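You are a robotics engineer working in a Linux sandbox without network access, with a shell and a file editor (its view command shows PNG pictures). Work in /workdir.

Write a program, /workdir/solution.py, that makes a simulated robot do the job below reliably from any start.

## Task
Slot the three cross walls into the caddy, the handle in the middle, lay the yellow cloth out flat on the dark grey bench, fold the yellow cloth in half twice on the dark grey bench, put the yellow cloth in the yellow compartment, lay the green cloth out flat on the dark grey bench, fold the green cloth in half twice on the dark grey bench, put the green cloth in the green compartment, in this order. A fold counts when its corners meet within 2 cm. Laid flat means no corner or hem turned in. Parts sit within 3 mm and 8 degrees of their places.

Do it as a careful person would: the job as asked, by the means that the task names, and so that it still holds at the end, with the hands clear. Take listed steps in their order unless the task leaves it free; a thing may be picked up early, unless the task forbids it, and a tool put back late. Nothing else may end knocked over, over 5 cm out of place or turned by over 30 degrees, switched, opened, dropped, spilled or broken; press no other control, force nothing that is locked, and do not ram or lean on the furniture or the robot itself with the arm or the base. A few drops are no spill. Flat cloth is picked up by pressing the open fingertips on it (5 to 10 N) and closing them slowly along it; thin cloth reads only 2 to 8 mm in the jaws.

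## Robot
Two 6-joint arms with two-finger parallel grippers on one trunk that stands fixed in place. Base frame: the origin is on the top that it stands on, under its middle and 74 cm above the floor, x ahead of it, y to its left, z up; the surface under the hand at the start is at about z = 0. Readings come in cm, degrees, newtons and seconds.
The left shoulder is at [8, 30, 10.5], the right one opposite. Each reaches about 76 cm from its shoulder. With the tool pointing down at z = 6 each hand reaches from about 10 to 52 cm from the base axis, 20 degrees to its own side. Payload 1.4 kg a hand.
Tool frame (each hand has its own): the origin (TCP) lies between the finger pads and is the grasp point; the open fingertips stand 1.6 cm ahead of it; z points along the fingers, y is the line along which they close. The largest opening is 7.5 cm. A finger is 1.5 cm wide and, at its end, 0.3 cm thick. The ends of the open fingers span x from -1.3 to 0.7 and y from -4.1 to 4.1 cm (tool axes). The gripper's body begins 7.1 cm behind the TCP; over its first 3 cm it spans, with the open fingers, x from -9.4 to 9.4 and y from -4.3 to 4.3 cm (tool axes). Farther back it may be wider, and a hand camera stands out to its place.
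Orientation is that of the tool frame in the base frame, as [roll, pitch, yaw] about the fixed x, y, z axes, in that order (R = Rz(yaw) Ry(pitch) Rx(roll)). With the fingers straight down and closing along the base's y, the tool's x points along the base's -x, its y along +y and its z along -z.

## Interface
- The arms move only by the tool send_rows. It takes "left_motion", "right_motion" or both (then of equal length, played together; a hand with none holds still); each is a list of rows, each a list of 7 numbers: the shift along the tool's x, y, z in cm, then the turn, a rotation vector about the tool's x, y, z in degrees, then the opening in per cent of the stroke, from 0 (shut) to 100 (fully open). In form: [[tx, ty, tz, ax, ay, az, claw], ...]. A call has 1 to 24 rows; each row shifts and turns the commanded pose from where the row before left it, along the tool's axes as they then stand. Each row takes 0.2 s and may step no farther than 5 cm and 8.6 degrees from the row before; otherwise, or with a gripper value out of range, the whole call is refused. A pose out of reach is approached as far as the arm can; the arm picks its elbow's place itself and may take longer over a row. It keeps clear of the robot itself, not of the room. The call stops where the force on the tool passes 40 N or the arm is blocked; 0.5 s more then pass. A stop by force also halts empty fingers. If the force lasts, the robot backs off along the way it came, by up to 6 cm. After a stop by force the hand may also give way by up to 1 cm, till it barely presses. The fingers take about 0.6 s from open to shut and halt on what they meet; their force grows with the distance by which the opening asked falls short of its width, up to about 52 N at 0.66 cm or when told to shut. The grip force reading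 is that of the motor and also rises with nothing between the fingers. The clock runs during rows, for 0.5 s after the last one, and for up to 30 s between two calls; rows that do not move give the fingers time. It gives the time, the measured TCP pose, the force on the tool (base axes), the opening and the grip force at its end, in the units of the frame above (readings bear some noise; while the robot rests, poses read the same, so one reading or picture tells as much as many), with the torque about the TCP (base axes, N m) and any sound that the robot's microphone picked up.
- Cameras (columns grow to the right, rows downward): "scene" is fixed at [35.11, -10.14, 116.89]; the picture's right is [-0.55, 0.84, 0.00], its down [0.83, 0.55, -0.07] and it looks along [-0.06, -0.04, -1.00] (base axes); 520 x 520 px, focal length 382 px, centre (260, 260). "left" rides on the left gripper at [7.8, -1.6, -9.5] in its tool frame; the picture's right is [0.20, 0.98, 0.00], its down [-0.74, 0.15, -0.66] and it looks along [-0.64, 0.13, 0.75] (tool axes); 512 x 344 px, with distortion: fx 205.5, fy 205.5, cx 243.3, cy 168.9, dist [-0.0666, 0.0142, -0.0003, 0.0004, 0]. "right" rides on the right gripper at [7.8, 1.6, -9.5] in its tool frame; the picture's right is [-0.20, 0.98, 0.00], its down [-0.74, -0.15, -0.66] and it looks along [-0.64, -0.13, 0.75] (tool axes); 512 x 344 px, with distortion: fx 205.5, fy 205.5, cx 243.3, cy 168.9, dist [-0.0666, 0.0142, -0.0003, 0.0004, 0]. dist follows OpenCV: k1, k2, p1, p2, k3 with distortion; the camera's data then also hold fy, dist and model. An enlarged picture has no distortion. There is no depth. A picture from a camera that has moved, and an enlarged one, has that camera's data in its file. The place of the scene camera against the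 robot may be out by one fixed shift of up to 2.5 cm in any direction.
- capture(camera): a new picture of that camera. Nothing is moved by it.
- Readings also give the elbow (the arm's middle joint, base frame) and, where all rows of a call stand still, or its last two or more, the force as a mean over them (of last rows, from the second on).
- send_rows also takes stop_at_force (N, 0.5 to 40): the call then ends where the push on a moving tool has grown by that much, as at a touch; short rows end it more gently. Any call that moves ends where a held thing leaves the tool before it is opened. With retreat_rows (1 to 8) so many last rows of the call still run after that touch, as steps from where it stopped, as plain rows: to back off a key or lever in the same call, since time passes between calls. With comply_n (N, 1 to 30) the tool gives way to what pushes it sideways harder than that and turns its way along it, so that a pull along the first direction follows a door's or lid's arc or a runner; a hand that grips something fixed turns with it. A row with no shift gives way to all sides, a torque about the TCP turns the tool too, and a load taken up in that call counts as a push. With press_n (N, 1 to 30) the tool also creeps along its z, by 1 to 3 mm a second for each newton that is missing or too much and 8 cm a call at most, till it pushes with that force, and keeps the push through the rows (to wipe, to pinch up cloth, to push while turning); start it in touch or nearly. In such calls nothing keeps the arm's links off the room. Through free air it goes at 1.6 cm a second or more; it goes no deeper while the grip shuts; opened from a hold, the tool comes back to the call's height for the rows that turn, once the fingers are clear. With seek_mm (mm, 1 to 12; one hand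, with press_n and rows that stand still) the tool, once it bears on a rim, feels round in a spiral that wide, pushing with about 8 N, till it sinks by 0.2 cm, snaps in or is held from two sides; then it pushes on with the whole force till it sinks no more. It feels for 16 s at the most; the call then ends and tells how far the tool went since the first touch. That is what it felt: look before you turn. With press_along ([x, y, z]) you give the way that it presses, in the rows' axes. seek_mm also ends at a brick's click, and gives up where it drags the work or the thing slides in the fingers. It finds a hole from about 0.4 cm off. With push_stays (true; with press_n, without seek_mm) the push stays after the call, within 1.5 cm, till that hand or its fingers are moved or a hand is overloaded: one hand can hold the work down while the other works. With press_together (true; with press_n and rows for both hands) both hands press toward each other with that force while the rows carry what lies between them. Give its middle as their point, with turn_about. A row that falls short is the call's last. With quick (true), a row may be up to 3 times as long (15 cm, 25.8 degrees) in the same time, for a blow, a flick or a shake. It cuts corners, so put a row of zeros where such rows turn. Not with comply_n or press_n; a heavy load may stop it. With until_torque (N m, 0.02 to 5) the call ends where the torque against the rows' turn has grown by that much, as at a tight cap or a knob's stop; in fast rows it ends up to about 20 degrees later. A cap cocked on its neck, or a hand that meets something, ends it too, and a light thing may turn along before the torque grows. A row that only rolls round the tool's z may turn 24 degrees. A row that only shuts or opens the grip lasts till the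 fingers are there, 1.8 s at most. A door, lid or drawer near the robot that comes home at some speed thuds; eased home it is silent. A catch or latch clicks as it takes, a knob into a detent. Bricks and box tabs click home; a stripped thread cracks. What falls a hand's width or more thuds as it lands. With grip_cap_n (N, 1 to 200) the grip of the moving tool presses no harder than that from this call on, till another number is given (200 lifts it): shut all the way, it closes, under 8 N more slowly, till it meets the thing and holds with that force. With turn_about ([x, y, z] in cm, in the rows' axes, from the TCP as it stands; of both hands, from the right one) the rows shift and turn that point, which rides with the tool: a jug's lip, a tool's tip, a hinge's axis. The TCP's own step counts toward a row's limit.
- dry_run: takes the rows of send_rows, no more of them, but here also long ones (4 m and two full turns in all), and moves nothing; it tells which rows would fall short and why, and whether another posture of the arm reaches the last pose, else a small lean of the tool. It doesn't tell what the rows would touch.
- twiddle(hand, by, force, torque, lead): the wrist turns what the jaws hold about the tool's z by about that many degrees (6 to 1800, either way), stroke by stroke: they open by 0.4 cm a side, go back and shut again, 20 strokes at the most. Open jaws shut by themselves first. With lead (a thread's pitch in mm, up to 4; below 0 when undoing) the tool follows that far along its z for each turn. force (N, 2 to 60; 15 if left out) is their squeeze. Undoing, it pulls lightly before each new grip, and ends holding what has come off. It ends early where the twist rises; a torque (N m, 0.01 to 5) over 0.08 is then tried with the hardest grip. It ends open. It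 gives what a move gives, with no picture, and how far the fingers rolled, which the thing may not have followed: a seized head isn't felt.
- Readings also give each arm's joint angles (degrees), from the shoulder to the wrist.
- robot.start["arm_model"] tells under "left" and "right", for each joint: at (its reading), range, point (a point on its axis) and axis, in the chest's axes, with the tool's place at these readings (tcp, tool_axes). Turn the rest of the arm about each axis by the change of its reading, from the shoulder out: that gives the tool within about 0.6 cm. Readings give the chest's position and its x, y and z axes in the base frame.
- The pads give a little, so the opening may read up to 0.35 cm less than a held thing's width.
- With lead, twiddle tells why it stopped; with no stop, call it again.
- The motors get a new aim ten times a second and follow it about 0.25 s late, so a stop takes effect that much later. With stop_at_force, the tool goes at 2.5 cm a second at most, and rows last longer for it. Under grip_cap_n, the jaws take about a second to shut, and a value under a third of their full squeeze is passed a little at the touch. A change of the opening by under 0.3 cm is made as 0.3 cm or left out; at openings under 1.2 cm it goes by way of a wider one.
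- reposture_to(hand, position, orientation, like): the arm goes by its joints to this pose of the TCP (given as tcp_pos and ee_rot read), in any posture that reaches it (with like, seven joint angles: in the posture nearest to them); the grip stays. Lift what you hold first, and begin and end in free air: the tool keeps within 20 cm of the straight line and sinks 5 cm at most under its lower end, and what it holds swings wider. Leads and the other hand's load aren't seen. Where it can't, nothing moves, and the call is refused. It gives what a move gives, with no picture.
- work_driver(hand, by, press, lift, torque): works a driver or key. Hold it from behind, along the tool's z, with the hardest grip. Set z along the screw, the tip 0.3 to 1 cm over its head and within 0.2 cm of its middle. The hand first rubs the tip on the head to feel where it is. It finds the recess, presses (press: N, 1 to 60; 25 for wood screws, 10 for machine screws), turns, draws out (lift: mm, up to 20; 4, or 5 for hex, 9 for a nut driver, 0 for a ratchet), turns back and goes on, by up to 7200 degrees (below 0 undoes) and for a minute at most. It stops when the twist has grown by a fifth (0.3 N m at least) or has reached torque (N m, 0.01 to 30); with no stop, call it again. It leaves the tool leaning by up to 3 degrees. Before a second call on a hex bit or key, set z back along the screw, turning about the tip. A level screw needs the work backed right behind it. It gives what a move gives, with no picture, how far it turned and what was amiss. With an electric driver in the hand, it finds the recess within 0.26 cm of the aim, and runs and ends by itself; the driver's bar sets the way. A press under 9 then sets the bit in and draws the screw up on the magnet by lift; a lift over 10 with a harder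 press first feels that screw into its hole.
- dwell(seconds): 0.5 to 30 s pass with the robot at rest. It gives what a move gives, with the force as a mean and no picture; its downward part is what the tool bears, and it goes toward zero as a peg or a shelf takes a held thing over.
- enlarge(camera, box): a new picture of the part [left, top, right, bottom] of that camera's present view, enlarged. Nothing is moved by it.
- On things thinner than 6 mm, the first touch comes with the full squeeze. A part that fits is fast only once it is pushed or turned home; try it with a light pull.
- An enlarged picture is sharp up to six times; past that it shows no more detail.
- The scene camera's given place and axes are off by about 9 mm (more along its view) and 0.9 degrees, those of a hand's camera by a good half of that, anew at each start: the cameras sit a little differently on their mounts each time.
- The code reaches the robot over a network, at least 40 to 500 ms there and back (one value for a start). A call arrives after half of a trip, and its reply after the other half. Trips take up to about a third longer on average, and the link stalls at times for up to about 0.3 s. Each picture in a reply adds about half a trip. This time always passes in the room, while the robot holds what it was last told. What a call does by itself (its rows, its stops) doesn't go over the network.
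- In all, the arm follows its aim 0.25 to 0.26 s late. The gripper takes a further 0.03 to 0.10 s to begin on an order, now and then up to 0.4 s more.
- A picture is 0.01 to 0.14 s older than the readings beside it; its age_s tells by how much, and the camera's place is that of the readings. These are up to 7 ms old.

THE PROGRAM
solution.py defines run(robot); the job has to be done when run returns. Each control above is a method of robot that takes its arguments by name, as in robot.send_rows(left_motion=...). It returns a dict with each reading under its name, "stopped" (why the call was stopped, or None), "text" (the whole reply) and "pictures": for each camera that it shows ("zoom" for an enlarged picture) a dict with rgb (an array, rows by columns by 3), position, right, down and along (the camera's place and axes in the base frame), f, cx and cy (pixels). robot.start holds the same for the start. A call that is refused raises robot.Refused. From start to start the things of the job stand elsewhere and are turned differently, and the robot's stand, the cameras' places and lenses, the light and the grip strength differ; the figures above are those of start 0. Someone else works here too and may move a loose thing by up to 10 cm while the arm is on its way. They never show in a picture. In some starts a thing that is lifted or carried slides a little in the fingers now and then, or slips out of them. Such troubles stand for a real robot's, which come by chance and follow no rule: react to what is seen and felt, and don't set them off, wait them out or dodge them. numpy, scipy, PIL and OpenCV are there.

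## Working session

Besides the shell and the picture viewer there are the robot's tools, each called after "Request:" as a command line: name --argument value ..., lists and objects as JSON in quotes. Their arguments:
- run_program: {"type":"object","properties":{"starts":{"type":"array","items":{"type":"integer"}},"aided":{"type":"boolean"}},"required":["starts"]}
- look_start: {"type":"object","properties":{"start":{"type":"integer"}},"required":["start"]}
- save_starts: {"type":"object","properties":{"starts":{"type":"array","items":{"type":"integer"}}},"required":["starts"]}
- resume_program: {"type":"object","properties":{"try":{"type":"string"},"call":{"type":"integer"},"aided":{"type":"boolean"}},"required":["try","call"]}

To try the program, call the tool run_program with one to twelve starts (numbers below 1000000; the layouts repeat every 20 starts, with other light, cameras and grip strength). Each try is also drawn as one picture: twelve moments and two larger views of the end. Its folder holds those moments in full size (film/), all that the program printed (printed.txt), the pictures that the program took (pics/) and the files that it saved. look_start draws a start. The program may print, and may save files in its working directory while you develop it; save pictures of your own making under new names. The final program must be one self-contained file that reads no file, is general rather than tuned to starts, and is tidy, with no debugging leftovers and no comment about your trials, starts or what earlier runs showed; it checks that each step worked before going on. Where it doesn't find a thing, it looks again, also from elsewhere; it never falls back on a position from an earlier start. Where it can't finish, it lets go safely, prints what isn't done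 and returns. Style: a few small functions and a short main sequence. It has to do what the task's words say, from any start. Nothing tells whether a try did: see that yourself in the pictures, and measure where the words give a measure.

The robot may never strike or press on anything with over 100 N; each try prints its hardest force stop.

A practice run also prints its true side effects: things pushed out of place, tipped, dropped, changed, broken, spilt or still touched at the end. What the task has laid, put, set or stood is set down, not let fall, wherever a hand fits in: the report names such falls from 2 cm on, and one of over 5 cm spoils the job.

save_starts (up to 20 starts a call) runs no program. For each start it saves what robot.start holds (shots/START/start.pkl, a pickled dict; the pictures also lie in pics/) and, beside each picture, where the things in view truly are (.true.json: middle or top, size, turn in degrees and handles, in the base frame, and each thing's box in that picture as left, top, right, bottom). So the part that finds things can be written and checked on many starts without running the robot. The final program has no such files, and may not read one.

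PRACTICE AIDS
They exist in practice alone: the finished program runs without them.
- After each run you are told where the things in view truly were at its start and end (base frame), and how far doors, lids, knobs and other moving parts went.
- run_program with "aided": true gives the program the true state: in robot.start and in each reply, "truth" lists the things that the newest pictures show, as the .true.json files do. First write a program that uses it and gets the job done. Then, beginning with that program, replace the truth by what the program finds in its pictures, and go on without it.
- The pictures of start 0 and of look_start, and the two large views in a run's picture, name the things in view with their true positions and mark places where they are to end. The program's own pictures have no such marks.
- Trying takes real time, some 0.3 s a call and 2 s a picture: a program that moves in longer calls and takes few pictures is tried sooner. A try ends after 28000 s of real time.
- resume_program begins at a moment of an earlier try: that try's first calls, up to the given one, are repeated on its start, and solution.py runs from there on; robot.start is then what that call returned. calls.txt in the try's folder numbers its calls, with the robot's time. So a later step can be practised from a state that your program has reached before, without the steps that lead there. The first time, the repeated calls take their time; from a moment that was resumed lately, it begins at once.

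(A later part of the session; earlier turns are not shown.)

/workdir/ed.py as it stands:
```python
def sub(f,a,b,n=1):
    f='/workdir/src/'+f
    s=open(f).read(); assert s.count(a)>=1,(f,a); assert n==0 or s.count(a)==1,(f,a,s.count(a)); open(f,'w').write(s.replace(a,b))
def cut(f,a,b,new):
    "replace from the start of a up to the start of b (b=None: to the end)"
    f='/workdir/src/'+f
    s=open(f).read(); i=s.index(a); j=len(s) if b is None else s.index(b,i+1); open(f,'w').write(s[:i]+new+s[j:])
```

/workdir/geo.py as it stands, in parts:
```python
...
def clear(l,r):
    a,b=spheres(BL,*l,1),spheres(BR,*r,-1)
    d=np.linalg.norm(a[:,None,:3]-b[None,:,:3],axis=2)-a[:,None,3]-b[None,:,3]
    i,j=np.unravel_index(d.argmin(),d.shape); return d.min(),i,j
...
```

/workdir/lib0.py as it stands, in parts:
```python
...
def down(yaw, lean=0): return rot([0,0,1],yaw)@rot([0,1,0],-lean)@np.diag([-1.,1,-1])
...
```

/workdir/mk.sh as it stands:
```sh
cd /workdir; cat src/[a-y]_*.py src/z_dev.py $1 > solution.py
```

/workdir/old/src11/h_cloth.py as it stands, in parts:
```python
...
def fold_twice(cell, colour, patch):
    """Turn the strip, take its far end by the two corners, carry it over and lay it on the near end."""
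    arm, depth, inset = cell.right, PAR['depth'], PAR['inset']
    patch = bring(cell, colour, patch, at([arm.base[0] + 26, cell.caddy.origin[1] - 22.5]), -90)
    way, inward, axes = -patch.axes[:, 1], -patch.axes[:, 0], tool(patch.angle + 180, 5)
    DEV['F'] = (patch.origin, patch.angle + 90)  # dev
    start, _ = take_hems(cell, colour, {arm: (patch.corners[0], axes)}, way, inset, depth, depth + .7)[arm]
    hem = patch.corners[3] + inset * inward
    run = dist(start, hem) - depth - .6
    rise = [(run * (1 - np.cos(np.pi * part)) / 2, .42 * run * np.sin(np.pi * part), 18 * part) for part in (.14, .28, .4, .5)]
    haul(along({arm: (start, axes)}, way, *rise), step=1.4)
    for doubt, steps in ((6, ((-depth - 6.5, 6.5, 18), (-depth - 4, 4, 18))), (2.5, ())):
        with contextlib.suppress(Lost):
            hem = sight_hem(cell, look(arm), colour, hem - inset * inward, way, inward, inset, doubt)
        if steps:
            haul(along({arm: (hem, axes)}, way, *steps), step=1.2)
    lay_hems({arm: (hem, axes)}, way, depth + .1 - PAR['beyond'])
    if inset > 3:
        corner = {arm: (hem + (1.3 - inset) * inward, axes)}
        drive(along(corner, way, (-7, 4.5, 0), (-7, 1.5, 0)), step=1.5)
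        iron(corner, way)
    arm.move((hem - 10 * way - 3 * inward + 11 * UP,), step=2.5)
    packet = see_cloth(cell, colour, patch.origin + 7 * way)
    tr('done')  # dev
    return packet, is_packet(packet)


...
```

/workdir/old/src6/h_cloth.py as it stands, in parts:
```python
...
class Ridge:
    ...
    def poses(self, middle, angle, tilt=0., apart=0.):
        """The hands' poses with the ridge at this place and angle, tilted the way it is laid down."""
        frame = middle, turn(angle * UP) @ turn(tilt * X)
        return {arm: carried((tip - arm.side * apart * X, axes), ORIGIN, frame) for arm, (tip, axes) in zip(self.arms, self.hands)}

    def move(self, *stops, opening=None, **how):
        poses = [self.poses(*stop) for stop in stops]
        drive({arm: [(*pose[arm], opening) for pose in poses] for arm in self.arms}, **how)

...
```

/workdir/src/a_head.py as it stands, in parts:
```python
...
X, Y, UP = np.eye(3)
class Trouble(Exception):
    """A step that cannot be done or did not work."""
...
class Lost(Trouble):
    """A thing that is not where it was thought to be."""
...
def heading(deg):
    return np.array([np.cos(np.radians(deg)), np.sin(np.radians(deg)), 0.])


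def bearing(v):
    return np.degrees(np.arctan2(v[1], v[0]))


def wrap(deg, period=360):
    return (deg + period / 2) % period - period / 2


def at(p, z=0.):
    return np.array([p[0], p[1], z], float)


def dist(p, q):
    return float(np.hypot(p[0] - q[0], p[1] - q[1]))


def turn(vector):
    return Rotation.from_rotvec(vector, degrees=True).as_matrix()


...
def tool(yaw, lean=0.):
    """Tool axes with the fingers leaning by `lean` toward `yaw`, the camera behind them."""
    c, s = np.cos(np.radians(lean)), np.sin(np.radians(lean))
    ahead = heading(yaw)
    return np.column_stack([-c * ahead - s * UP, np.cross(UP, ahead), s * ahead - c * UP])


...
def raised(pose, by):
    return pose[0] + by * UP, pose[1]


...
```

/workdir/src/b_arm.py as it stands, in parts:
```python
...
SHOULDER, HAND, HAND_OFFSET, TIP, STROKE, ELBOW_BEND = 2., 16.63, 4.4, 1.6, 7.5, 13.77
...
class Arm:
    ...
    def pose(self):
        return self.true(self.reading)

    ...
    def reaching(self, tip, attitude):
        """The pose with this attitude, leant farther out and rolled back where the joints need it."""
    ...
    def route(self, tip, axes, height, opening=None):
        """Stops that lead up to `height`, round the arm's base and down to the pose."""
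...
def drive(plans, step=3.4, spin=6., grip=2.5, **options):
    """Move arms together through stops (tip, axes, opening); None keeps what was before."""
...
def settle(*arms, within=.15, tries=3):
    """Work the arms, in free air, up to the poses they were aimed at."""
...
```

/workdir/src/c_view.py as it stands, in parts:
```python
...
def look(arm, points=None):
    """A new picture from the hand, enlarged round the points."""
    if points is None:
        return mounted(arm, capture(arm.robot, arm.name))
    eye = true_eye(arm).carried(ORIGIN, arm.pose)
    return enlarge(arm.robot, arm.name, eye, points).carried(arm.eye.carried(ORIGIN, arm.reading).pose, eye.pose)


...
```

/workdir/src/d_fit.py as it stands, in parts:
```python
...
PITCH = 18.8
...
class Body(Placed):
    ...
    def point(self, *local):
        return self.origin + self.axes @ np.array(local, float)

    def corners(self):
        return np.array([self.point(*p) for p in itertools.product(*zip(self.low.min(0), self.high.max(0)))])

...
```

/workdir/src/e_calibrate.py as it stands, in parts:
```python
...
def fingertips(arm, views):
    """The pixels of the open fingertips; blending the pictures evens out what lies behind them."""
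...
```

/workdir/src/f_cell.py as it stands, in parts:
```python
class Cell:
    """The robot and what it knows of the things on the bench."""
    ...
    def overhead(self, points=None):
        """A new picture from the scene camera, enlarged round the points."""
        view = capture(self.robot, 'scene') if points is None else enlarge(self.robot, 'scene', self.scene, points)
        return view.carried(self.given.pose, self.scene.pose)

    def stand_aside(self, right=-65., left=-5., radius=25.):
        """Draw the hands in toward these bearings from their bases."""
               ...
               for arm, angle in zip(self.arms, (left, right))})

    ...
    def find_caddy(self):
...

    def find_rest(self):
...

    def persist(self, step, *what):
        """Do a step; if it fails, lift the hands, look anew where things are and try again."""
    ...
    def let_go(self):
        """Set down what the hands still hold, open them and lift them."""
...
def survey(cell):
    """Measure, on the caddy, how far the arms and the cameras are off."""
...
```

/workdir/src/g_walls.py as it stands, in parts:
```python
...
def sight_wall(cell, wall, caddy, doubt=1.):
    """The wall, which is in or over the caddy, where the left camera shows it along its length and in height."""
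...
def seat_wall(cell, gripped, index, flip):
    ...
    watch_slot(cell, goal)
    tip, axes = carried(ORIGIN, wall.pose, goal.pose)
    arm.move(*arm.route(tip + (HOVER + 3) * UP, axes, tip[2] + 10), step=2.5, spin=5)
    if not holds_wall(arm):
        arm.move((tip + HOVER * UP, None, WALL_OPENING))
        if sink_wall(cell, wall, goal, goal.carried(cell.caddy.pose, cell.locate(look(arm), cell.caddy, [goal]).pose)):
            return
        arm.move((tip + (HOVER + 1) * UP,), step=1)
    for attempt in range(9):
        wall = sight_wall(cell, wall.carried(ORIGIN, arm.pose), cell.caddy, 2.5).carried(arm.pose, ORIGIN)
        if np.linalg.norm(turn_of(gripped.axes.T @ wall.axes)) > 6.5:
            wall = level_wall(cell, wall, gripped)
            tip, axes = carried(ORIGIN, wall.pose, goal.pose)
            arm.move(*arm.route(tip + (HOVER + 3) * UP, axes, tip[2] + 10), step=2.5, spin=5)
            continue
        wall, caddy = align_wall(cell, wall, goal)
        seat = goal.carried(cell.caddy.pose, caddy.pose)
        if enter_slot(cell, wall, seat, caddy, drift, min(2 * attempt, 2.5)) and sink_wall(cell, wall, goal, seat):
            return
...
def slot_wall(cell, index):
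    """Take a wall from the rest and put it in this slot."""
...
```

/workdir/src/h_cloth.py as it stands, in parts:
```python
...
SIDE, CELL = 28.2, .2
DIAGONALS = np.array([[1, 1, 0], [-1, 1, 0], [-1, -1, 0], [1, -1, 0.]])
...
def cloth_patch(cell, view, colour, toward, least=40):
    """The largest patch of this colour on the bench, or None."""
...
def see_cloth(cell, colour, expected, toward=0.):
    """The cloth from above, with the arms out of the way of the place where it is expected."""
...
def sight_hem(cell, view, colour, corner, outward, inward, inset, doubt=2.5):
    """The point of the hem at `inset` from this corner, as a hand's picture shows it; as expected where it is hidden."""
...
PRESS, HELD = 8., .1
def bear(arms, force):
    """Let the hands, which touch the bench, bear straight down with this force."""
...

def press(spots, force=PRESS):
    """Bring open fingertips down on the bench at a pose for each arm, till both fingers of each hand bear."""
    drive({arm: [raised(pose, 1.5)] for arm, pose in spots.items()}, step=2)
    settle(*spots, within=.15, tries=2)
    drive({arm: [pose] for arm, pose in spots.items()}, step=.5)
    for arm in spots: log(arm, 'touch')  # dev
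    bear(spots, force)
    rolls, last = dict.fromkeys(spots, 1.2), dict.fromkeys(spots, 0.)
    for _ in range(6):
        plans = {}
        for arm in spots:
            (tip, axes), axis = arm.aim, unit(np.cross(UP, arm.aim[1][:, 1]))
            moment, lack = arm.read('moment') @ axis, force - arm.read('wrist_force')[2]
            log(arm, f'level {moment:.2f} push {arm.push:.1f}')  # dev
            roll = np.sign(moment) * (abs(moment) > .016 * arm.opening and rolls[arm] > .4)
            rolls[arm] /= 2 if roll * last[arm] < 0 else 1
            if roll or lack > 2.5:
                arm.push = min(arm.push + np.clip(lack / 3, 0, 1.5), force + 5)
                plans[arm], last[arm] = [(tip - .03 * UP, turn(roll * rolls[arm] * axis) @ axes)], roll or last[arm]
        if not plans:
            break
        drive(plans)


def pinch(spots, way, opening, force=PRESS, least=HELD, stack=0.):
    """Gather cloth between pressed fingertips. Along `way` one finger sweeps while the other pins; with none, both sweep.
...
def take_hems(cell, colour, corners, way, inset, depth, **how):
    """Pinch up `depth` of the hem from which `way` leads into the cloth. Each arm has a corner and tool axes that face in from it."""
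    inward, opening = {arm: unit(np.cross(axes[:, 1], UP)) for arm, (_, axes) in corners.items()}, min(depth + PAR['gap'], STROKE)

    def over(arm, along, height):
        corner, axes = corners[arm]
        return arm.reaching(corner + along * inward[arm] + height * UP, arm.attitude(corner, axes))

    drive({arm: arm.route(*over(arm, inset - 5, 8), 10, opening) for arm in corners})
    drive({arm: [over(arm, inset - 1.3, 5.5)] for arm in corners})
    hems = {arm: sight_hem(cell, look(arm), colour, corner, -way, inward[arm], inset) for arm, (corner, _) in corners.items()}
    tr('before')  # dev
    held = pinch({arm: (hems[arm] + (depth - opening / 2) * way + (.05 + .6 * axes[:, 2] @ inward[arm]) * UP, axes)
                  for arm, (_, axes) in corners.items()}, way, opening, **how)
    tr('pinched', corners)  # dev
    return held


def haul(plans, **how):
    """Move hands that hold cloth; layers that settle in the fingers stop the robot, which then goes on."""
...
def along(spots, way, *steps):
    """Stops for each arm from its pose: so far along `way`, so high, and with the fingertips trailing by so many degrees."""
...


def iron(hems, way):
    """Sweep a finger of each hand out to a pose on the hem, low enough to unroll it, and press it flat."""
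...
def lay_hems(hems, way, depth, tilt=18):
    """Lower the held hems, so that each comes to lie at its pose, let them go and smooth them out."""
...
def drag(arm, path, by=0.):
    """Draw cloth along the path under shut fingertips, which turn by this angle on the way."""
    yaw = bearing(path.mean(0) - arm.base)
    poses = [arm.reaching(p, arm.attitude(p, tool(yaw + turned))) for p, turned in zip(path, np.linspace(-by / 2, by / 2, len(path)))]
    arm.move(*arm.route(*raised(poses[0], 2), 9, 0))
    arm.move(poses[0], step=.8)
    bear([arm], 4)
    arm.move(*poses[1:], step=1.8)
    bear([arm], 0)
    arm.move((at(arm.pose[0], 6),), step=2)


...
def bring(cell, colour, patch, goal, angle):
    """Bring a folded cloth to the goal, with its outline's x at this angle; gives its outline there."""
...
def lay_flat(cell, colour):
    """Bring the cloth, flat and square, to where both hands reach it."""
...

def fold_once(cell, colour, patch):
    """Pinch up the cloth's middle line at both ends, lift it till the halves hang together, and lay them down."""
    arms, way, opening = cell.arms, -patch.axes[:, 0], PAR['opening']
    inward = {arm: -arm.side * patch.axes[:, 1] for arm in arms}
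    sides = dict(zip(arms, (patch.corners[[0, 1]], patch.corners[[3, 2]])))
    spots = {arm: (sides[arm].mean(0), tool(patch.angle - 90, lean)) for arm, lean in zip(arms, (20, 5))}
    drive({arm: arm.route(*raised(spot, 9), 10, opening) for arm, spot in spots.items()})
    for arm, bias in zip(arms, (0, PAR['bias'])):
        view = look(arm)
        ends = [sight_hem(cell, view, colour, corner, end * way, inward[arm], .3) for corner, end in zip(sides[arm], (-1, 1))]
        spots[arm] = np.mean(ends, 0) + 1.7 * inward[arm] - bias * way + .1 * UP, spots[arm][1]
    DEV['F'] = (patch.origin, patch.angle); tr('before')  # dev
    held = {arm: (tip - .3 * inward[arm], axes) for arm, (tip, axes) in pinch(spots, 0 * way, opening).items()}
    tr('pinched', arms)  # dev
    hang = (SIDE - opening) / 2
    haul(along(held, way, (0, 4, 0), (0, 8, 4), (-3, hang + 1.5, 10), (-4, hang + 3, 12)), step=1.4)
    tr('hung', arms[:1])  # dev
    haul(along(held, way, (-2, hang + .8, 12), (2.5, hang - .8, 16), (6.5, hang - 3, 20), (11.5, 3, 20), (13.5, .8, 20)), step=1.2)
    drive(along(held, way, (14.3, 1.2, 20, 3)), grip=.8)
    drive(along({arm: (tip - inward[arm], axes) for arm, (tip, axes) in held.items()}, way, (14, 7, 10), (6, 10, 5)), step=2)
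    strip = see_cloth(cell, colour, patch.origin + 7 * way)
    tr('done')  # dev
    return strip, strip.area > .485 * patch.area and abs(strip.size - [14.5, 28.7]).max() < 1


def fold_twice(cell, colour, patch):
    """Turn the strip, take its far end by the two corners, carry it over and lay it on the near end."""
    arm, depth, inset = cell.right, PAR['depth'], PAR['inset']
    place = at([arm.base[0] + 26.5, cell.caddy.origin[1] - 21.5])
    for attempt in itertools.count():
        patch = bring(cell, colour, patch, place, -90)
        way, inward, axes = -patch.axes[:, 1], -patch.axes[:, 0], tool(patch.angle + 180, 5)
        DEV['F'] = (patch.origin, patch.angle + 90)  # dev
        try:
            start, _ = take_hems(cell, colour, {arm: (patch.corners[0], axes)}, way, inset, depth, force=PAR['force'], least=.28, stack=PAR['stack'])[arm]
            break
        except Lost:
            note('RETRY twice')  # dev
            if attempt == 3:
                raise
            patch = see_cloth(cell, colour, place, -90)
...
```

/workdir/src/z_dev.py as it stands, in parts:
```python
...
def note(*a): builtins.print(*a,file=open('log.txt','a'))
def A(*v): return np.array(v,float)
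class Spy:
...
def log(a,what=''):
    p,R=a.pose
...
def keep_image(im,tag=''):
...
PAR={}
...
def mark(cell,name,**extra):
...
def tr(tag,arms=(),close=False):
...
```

View /workdir/v/m.png

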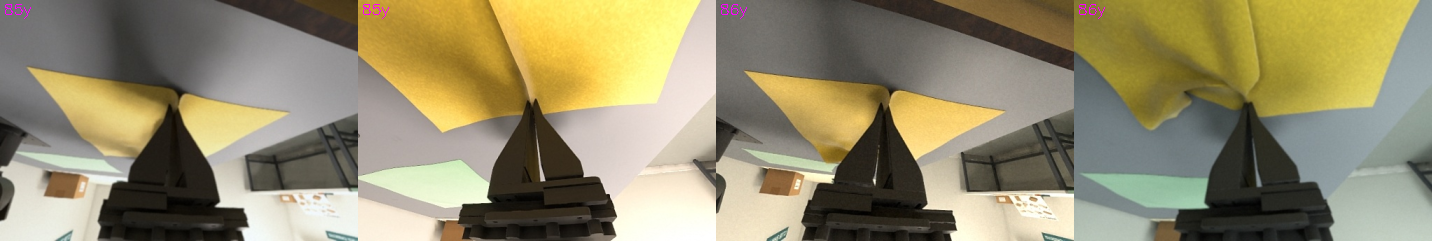

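```bash
cd /workdir; PYTHONPATH=. python3 - <<'E'
from ed import *
sub('g_walls.py','''    for attempt in range(9):
        wall = sight_wall(''','''    for attempt in range(9):
        arm.move((), (), (), ())
        wall = sight_wall(''')
sub('h_cloth.py',"min(depth + PAR['gap'], STROKE)","depth + .7")
sub('h_cloth.py','''def press(spots''','''def pin(arm, pose, opening=0., force=6.):
    """Hold cloth down with the fingertips."""
    arm.move(*arm.route(*raised(pose, 2), 9, opening))
    arm.move(pose, step=.7)
    bear([arm], force)


def unpin(arm, *stops):
    bear([arm], 0)
    arm.move((at(arm.pose[0], 6),), *stops, step=2.5)


def press(spots''')
sub('h_cloth.py','''    arm.move(*arm.route(*raised(poses[0], 2), 9, 0))
    arm.move(poses[0], step=.8)
    bear([arm], 4)
    arm.move(*poses[1:], step=1.8)
    bear([arm], 0)
    arm.move((at(arm.pose[0], 6),), step=2)
''','''    pin(arm, poses[0], force=4)
    arm.move(*poses[1:], step=1.8)
    unpin(arm)
''')
sub('h_cloth.py','''    bear([arm], 0)
    arm.move((goal + 6 * UP,), step=2)
''','''    unpin(arm)
''')
cut('h_cloth.py','def fold_once(',None,'''def fold_once(cell, colour, patch):
    """Pinch up the cloth's middle line at both ends, lift it till the halves hang together, and lay them down."""
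    arms, way, opening = cell.arms, -patch.axes[:, 0], 5.
    inward = {arm: -arm.side * patch.axes[:, 1] for arm in arms}
    sides = dict(zip(arms, (patch.corners[[0, 1]], patch.corners[[3, 2]])))
    spots = {arm: (sides[arm].mean(0), tool(patch.angle - 90, lean)) for arm, lean in zip(arms, (20, PAR['lean']))}

    def ends(arm, corners):
        view = look(arm)
        return [sight_hem(cell, view, colour, corner, end * way, inward[arm], .3) for corner, end in zip(corners, (-1, 1))]

    drive({arm: arm.route(*raised(spot, 9), 10, opening) for arm, spot in spots.items()})
    for arm, bias in zip(arms, (0, PAR['bias'])):
        spots[arm] = np.mean(ends(arm, sides[arm]), 0) + 1.7 * inward[arm] - bias * way + .1 * UP, spots[arm][1]
    DEV['F'] = (patch.origin, patch.angle); tr('before')  # dev
    held = {arm: (tip - .3 * inward[arm], axes) for arm, (tip, axes) in pinch(spots, 0 * way, opening).items()}
    tr('pinched', arms)  # dev
    hang = (SIDE - opening) / 2
    haul(along(held, way, (0, 4, 0), (0, 8, 4), (-3, hang + 1.5, 10), (-4, hang + 3, 12)), step=1.4)
    tr('hung', arms[:1])  # dev
    haul(along(held, way, (-2, hang + .8, 12), (2.5, hang - .8, 16), (6.5, hang - 3, 20), (11.5, 3, 20), (13.5, .8, 20)), step=1.2)
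    tr('down')  # dev
    drive(along(held, way, (14.3, 1.2, 20, 3)), grip=.8)
    drive(along({arm: (tip - inward[arm], axes) for arm, (tip, axes) in held.items()}, way, (14, 7, 10), (6, 10, 5)), step=2)
    strip = see_cloth(cell, colour, patch.origin + 7 * way)
    tr('done')  # dev
    return strip


def take_end(cell, colour, patch, inset, depth):
    """Pinch up both layers at the strip's far end, while the left hand holds its middle down; gives the right hand's pose."""
    left, right, way, inward = *cell.arms, -patch.axes[:, 1], -patch.axes[:, 0]
    if PAR['pin']: pin(left, left.reaching(patch.corners[0] + inset * inward + 14 * way + .1 * UP, (35, 0, 0)), force=PAR['pin'])
    try:
        return take_hems(cell, colour, {right: (patch.corners[0], tool(patch.angle + 180, 5))}, way, inset, depth,
                         force=11, least=.28, stack=.15)[right]
    finally:
        if PAR['pin']: unpin(left, left.reaching(at(left.base + 30 * heading(-55), 14), (15, 0, 0)))


def fold_twice(cell, colour, patch):
    """Turn the strip, take its far end near the two corners, carry it over and lay it on the near end."""
    arm, depth, inset = cell.right, 4.3, 4.
    place = at([arm.base[0] + 26.5, cell.caddy.origin[1] - 21.5])
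    for attempt in itertools.count():
        patch = bring(cell, colour, patch, place, -90)
        DEV['F'] = (patch.origin, patch.angle + 90)  # dev
        try:
            start, axes = take_end(cell, colour, patch, inset, depth)
            break
        except Lost:
            note('RETRY twice')  # dev
            if attempt == 3:
                raise
            patch = see_cloth(cell, colour, place, -90)
    way, inward = -patch.axes[:, 1], -patch.axes[:, 0]
    hem = patch.corners[3] + inset * inward
    run = dist(start, hem) - depth - .6
    rise = [(run * (1 - np.cos(np.pi * part)) / 2, .42 * run * np.sin(np.pi * part), 18 * part) for part in (.14, .28, .4, .5)]
    haul(along({arm: (start, axes)}, way, *rise), step=1.4)
    for doubt, steps in ((6, ((-depth - 6.5, 6.5, 18), (-depth - 4, 4, 18))), (2.5, ())):
        with contextlib.suppress(Lost):
            hem = sight_hem(cell, look(arm), colour, hem - inset * inward, way, inward, inset, doubt)
        if steps:
            haul(along({arm: (hem, axes)}, way, *steps), step=1.2)
    lay_hems({arm: (hem + .45 * inward, axes)}, way, depth - 1.7)
    corner = {arm: (hem + (1.5 - inset) * inward, axes)}
    drive(along(corner, way, (-7, 4.5, 0), (-7, 1.5, 0)), step=1.5)
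    iron(corner, way)
    arm.move((hem - 10 * way - 3 * inward + 11 * UP,), step=2.5)
    packet = see_cloth(cell, colour, patch.origin + 7 * way)
    tr('done')  # dev
    return packet


def blade(yaw, lean):
    """Tool axes with the fingers leaning toward `yaw`, one above the other."""
    return tool(yaw, lean) @ turn(-90 * UP)


def scoop(cell, patch):
    """Push the cloth, fold first, onto the left hand's lower finger, and grip all its layers."""
    left, right, wide, gap, depth = *cell.arms, 3.2, 1.7, PAR['depth']
    way, fold, axes = patch.axes[:, 0], patch.corners[[0, 3]].mean(0), blade(patch.angle + 180, 55)

    def jaws(height, opening):
        return fold + gap * way + height * UP - (opening / 2 + .3) * axes[:, 1], axes, opening

    left.move(*left.route(*jaws(1.5, wide)[:2], 14, wide))
    settle(left, tries=2)
    left.move(jaws(0, wide), step=.4)
    bear([left], 3); log(left, 'down'); tr('before')  # dev
    pin(right, (fold - 5 * way + .3 * UP, tool(patch.angle, 15)), STROKE, 5)
    right.move((right.aim[0] + (gap + depth) * way,), step=.5); log(right, 'pushed'); tr('under', [left])  # dev
    unpin(right, (fold - 12 * way + 12 * UP,))
    bear([left], 0)
    left.move(jaws(.3, 0), (), grip=1)
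    log(left, 'gripped'); tr('pinched', [left])  # dev
    if left.width < 2 * HELD:
        raise Lost('the fingers did not get the cloth')


def draw_in(cell, middle, yaw):
    """Draw the held cloth over the side of the caddy into the compartment round `middle`."""
    arm, way, end = cell.left, heading(yaw + 90), 5.2
    path = [(middle + ahead * way + height * UP, blade(yaw - 90, lean))
            for ahead, height, lean in ((-19, 11, 40), (-12, 13, 30), (end - 7.5, 10, 30), (end - 3.5, 6.5, 30), (end, 2.6, 30))]
    haul({arm: [raised(arm.aim, 3), *path[:3]]}, step=1.4, spin=4)
    DEV['F'] = (middle, yaw + 90); tr('hung', [arm])  # dev
    haul({arm: path[3:]}, step=1.2, spin=4)
    tr('laid', [arm])  # dev
    tip, axes = arm.aim
    arm.move((tip - .5 * axes[:, 1], axes, 1.8), (tip - .5 * axes[:, 1] - 6 * axes[:, 2],), grip=.8, step=1)
    arm.move((at(arm.aim[0], 13),), step=2)


def put_in(cell, colour, patch):
    """Turn the cloth's fold toward its compartment and put it in."""
    cell.find_caddy()
    middle, yaw = cell.caddy.point((1 if colour == 'yellow' else -1) * PITCH / 2, 0, 0), wrap(bearing(cell.caddy.axes[:, 0]), 180)
    place = at([cell.right.base[0] + 24, cell.caddy.origin[1] - 31])
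    for attempt in range(3):
        patch = bring(cell, colour, patch, place, yaw + 90)
        DEV['F'] = (patch.origin, patch.angle)  # dev
        try:
            scoop(cell, patch)
            draw_in(cell, middle, yaw)
        except (Lost, Stopped) as trouble:
            note('RETRY put_in', repr(trouble))  # dev
            cell.let_go()
        cell.stand_aside()
        keep_image(cell.overhead(cell.caddy.corners()).rgb, 'e'); tr('done')  # dev
        patch = cloth_patch(cell, cell.overhead(place + 26 * DIAGONALS), colour, yaw + 90, 8)
        if patch is None:
            return
        if patch.area < .2 * SIDE ** 2:
            break
    raise Trouble(f'the {colour} cloth did not go into its compartment')
''')
E
cat > e37.py <<'E'


def run(robot):
    cell=DEV['cell']=Cell(Spy(robot))
    rng=np.random.default_rng(int(robot.start['pictures']['scene']['rgb'].astype(int).sum()))
    pick=lambda *v: v[rng.integers(len(v))]
    def stage(name,**par): DEV['stage']=name; PAR.clear(); PAR.update(par); note('PAR',name,par)
    try:
        survey(cell); cell.find_rest(); home=cell.rest.pose
        for index in (0,1,-1): slot_wall(cell,index)
        cell.persist(move_rest,A(-10,-40.7,0))
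        for colour in ('yellow','green'):
            DEV['colour']=colour; mark(cell,colour)
            try:
                stage('flat'); p=lay_flat(cell,colour); mark(cell,colour+'flat',p=p)
                stage('once',lean=pick(5,18),bias=0); p=fold_once(cell,colour,p); mark(cell,colour+'once',p=p)
                stage('twice',pin=pick(0,6,6,6)); p=fold_twice(cell,colour,p); mark(cell,colour+'twice',p=p)
                stage('in',depth=pick(2.,2.6)); put_in(cell,colour,p); mark(cell,colour+'in')
            except Trouble as e:
                note('TROUBLE',e,traceback.format_exc()); cell.let_go(); return
        cell.persist(move_rest,at(home[0]),[bearing(home[1][:,0])]); cell.stand_aside(); mark(cell,'end')
    except Exception: note(traceback.format_exc())
E
bash mk.sh e37.py; time python3 mockc.py 500 0 5 12
```

```text
0  205 t=386.8
 spread [ 43.  -13.5   0. ] [ 43.  -33.3   0. ] angle 0
   span 19.7 taut 20.4 w [0.4, 0.4]
   span 21.2 taut 21.8 w [0.4, 0.4]
   span 22.7 taut 23.2 w [0.4, 0.4]
   span 24.2 taut 24.7 w [0.4, 0.4]
   span 25.7 taut 26.2 w [0.4, 0.4]
## greenflat call 253 t=474.2
## greenonce call 276 t=516.8
## greentwice call 339 t=634.0
## greenin call 383 t=725.2
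== move rest [ -6.   -42.67   0.75] [ -0.     0.   -12.33] -> [ 22.3  -14.16   0.75] [ -0.     0.   -30.38]
## end call 397 t=759.6

5 4 t=389.4
 spread [ 43.  -13.5   0. ] [ 43.  -33.3   0. ] angle 0
   span 19.7 taut 20.4 w [0.4, 0.4]
   span 21.2 taut 21.8 w [0.4, 0.4]
   span 22.7 taut 23.2 w [0.4, 0.4]
   span 24.2 taut 24.7 w [0.4, 0.4]
   span 25.7 taut 26.2 w [0.4, 0.4]
## greenflat call 252 t=477.0
## greenonce call 275 t=519.6
## greentwice call 338 t=636.8
## greenin call 382 t=727.8
== move rest [ -5.37 -40.27   0.75] [ -0.     0.   -46.78] -> [ 26.81 -22.21   0.75] [  -0.      0.   -106.16]
## end call 396 t=764.4

12 4 t=386.6
 spread [ 43.  -13.5   0. ] [ 43.  -33.3   0. ] angle 0
   span 19.7 taut 20.4 w [0.4, 0.4]
   span 21.2 taut 21.8 w [0.4, 0.4]
   span 22.7 taut 23.2 w [0.4, 0.4]
   span 24.2 taut 24.7 w [0.4, 0.4]
   span 25.7 taut 26.2 w [0.4, 0.4]
## greenflat call 252 t=474.2
## greenonce call 275 t=516.8
## greentwice call 338 t=634.2
## greenin call 382 t=725.6
== move rest [ -5.37 -40.27   0.75] [ -0.     0.   -46.78] -> [ 23.65 -27.98   0.75] [  -0.      0.   -106.37]
## end call 396 t=761.0

real	0m47.835s
user	0m49.011s
sys	0m0.428s
```

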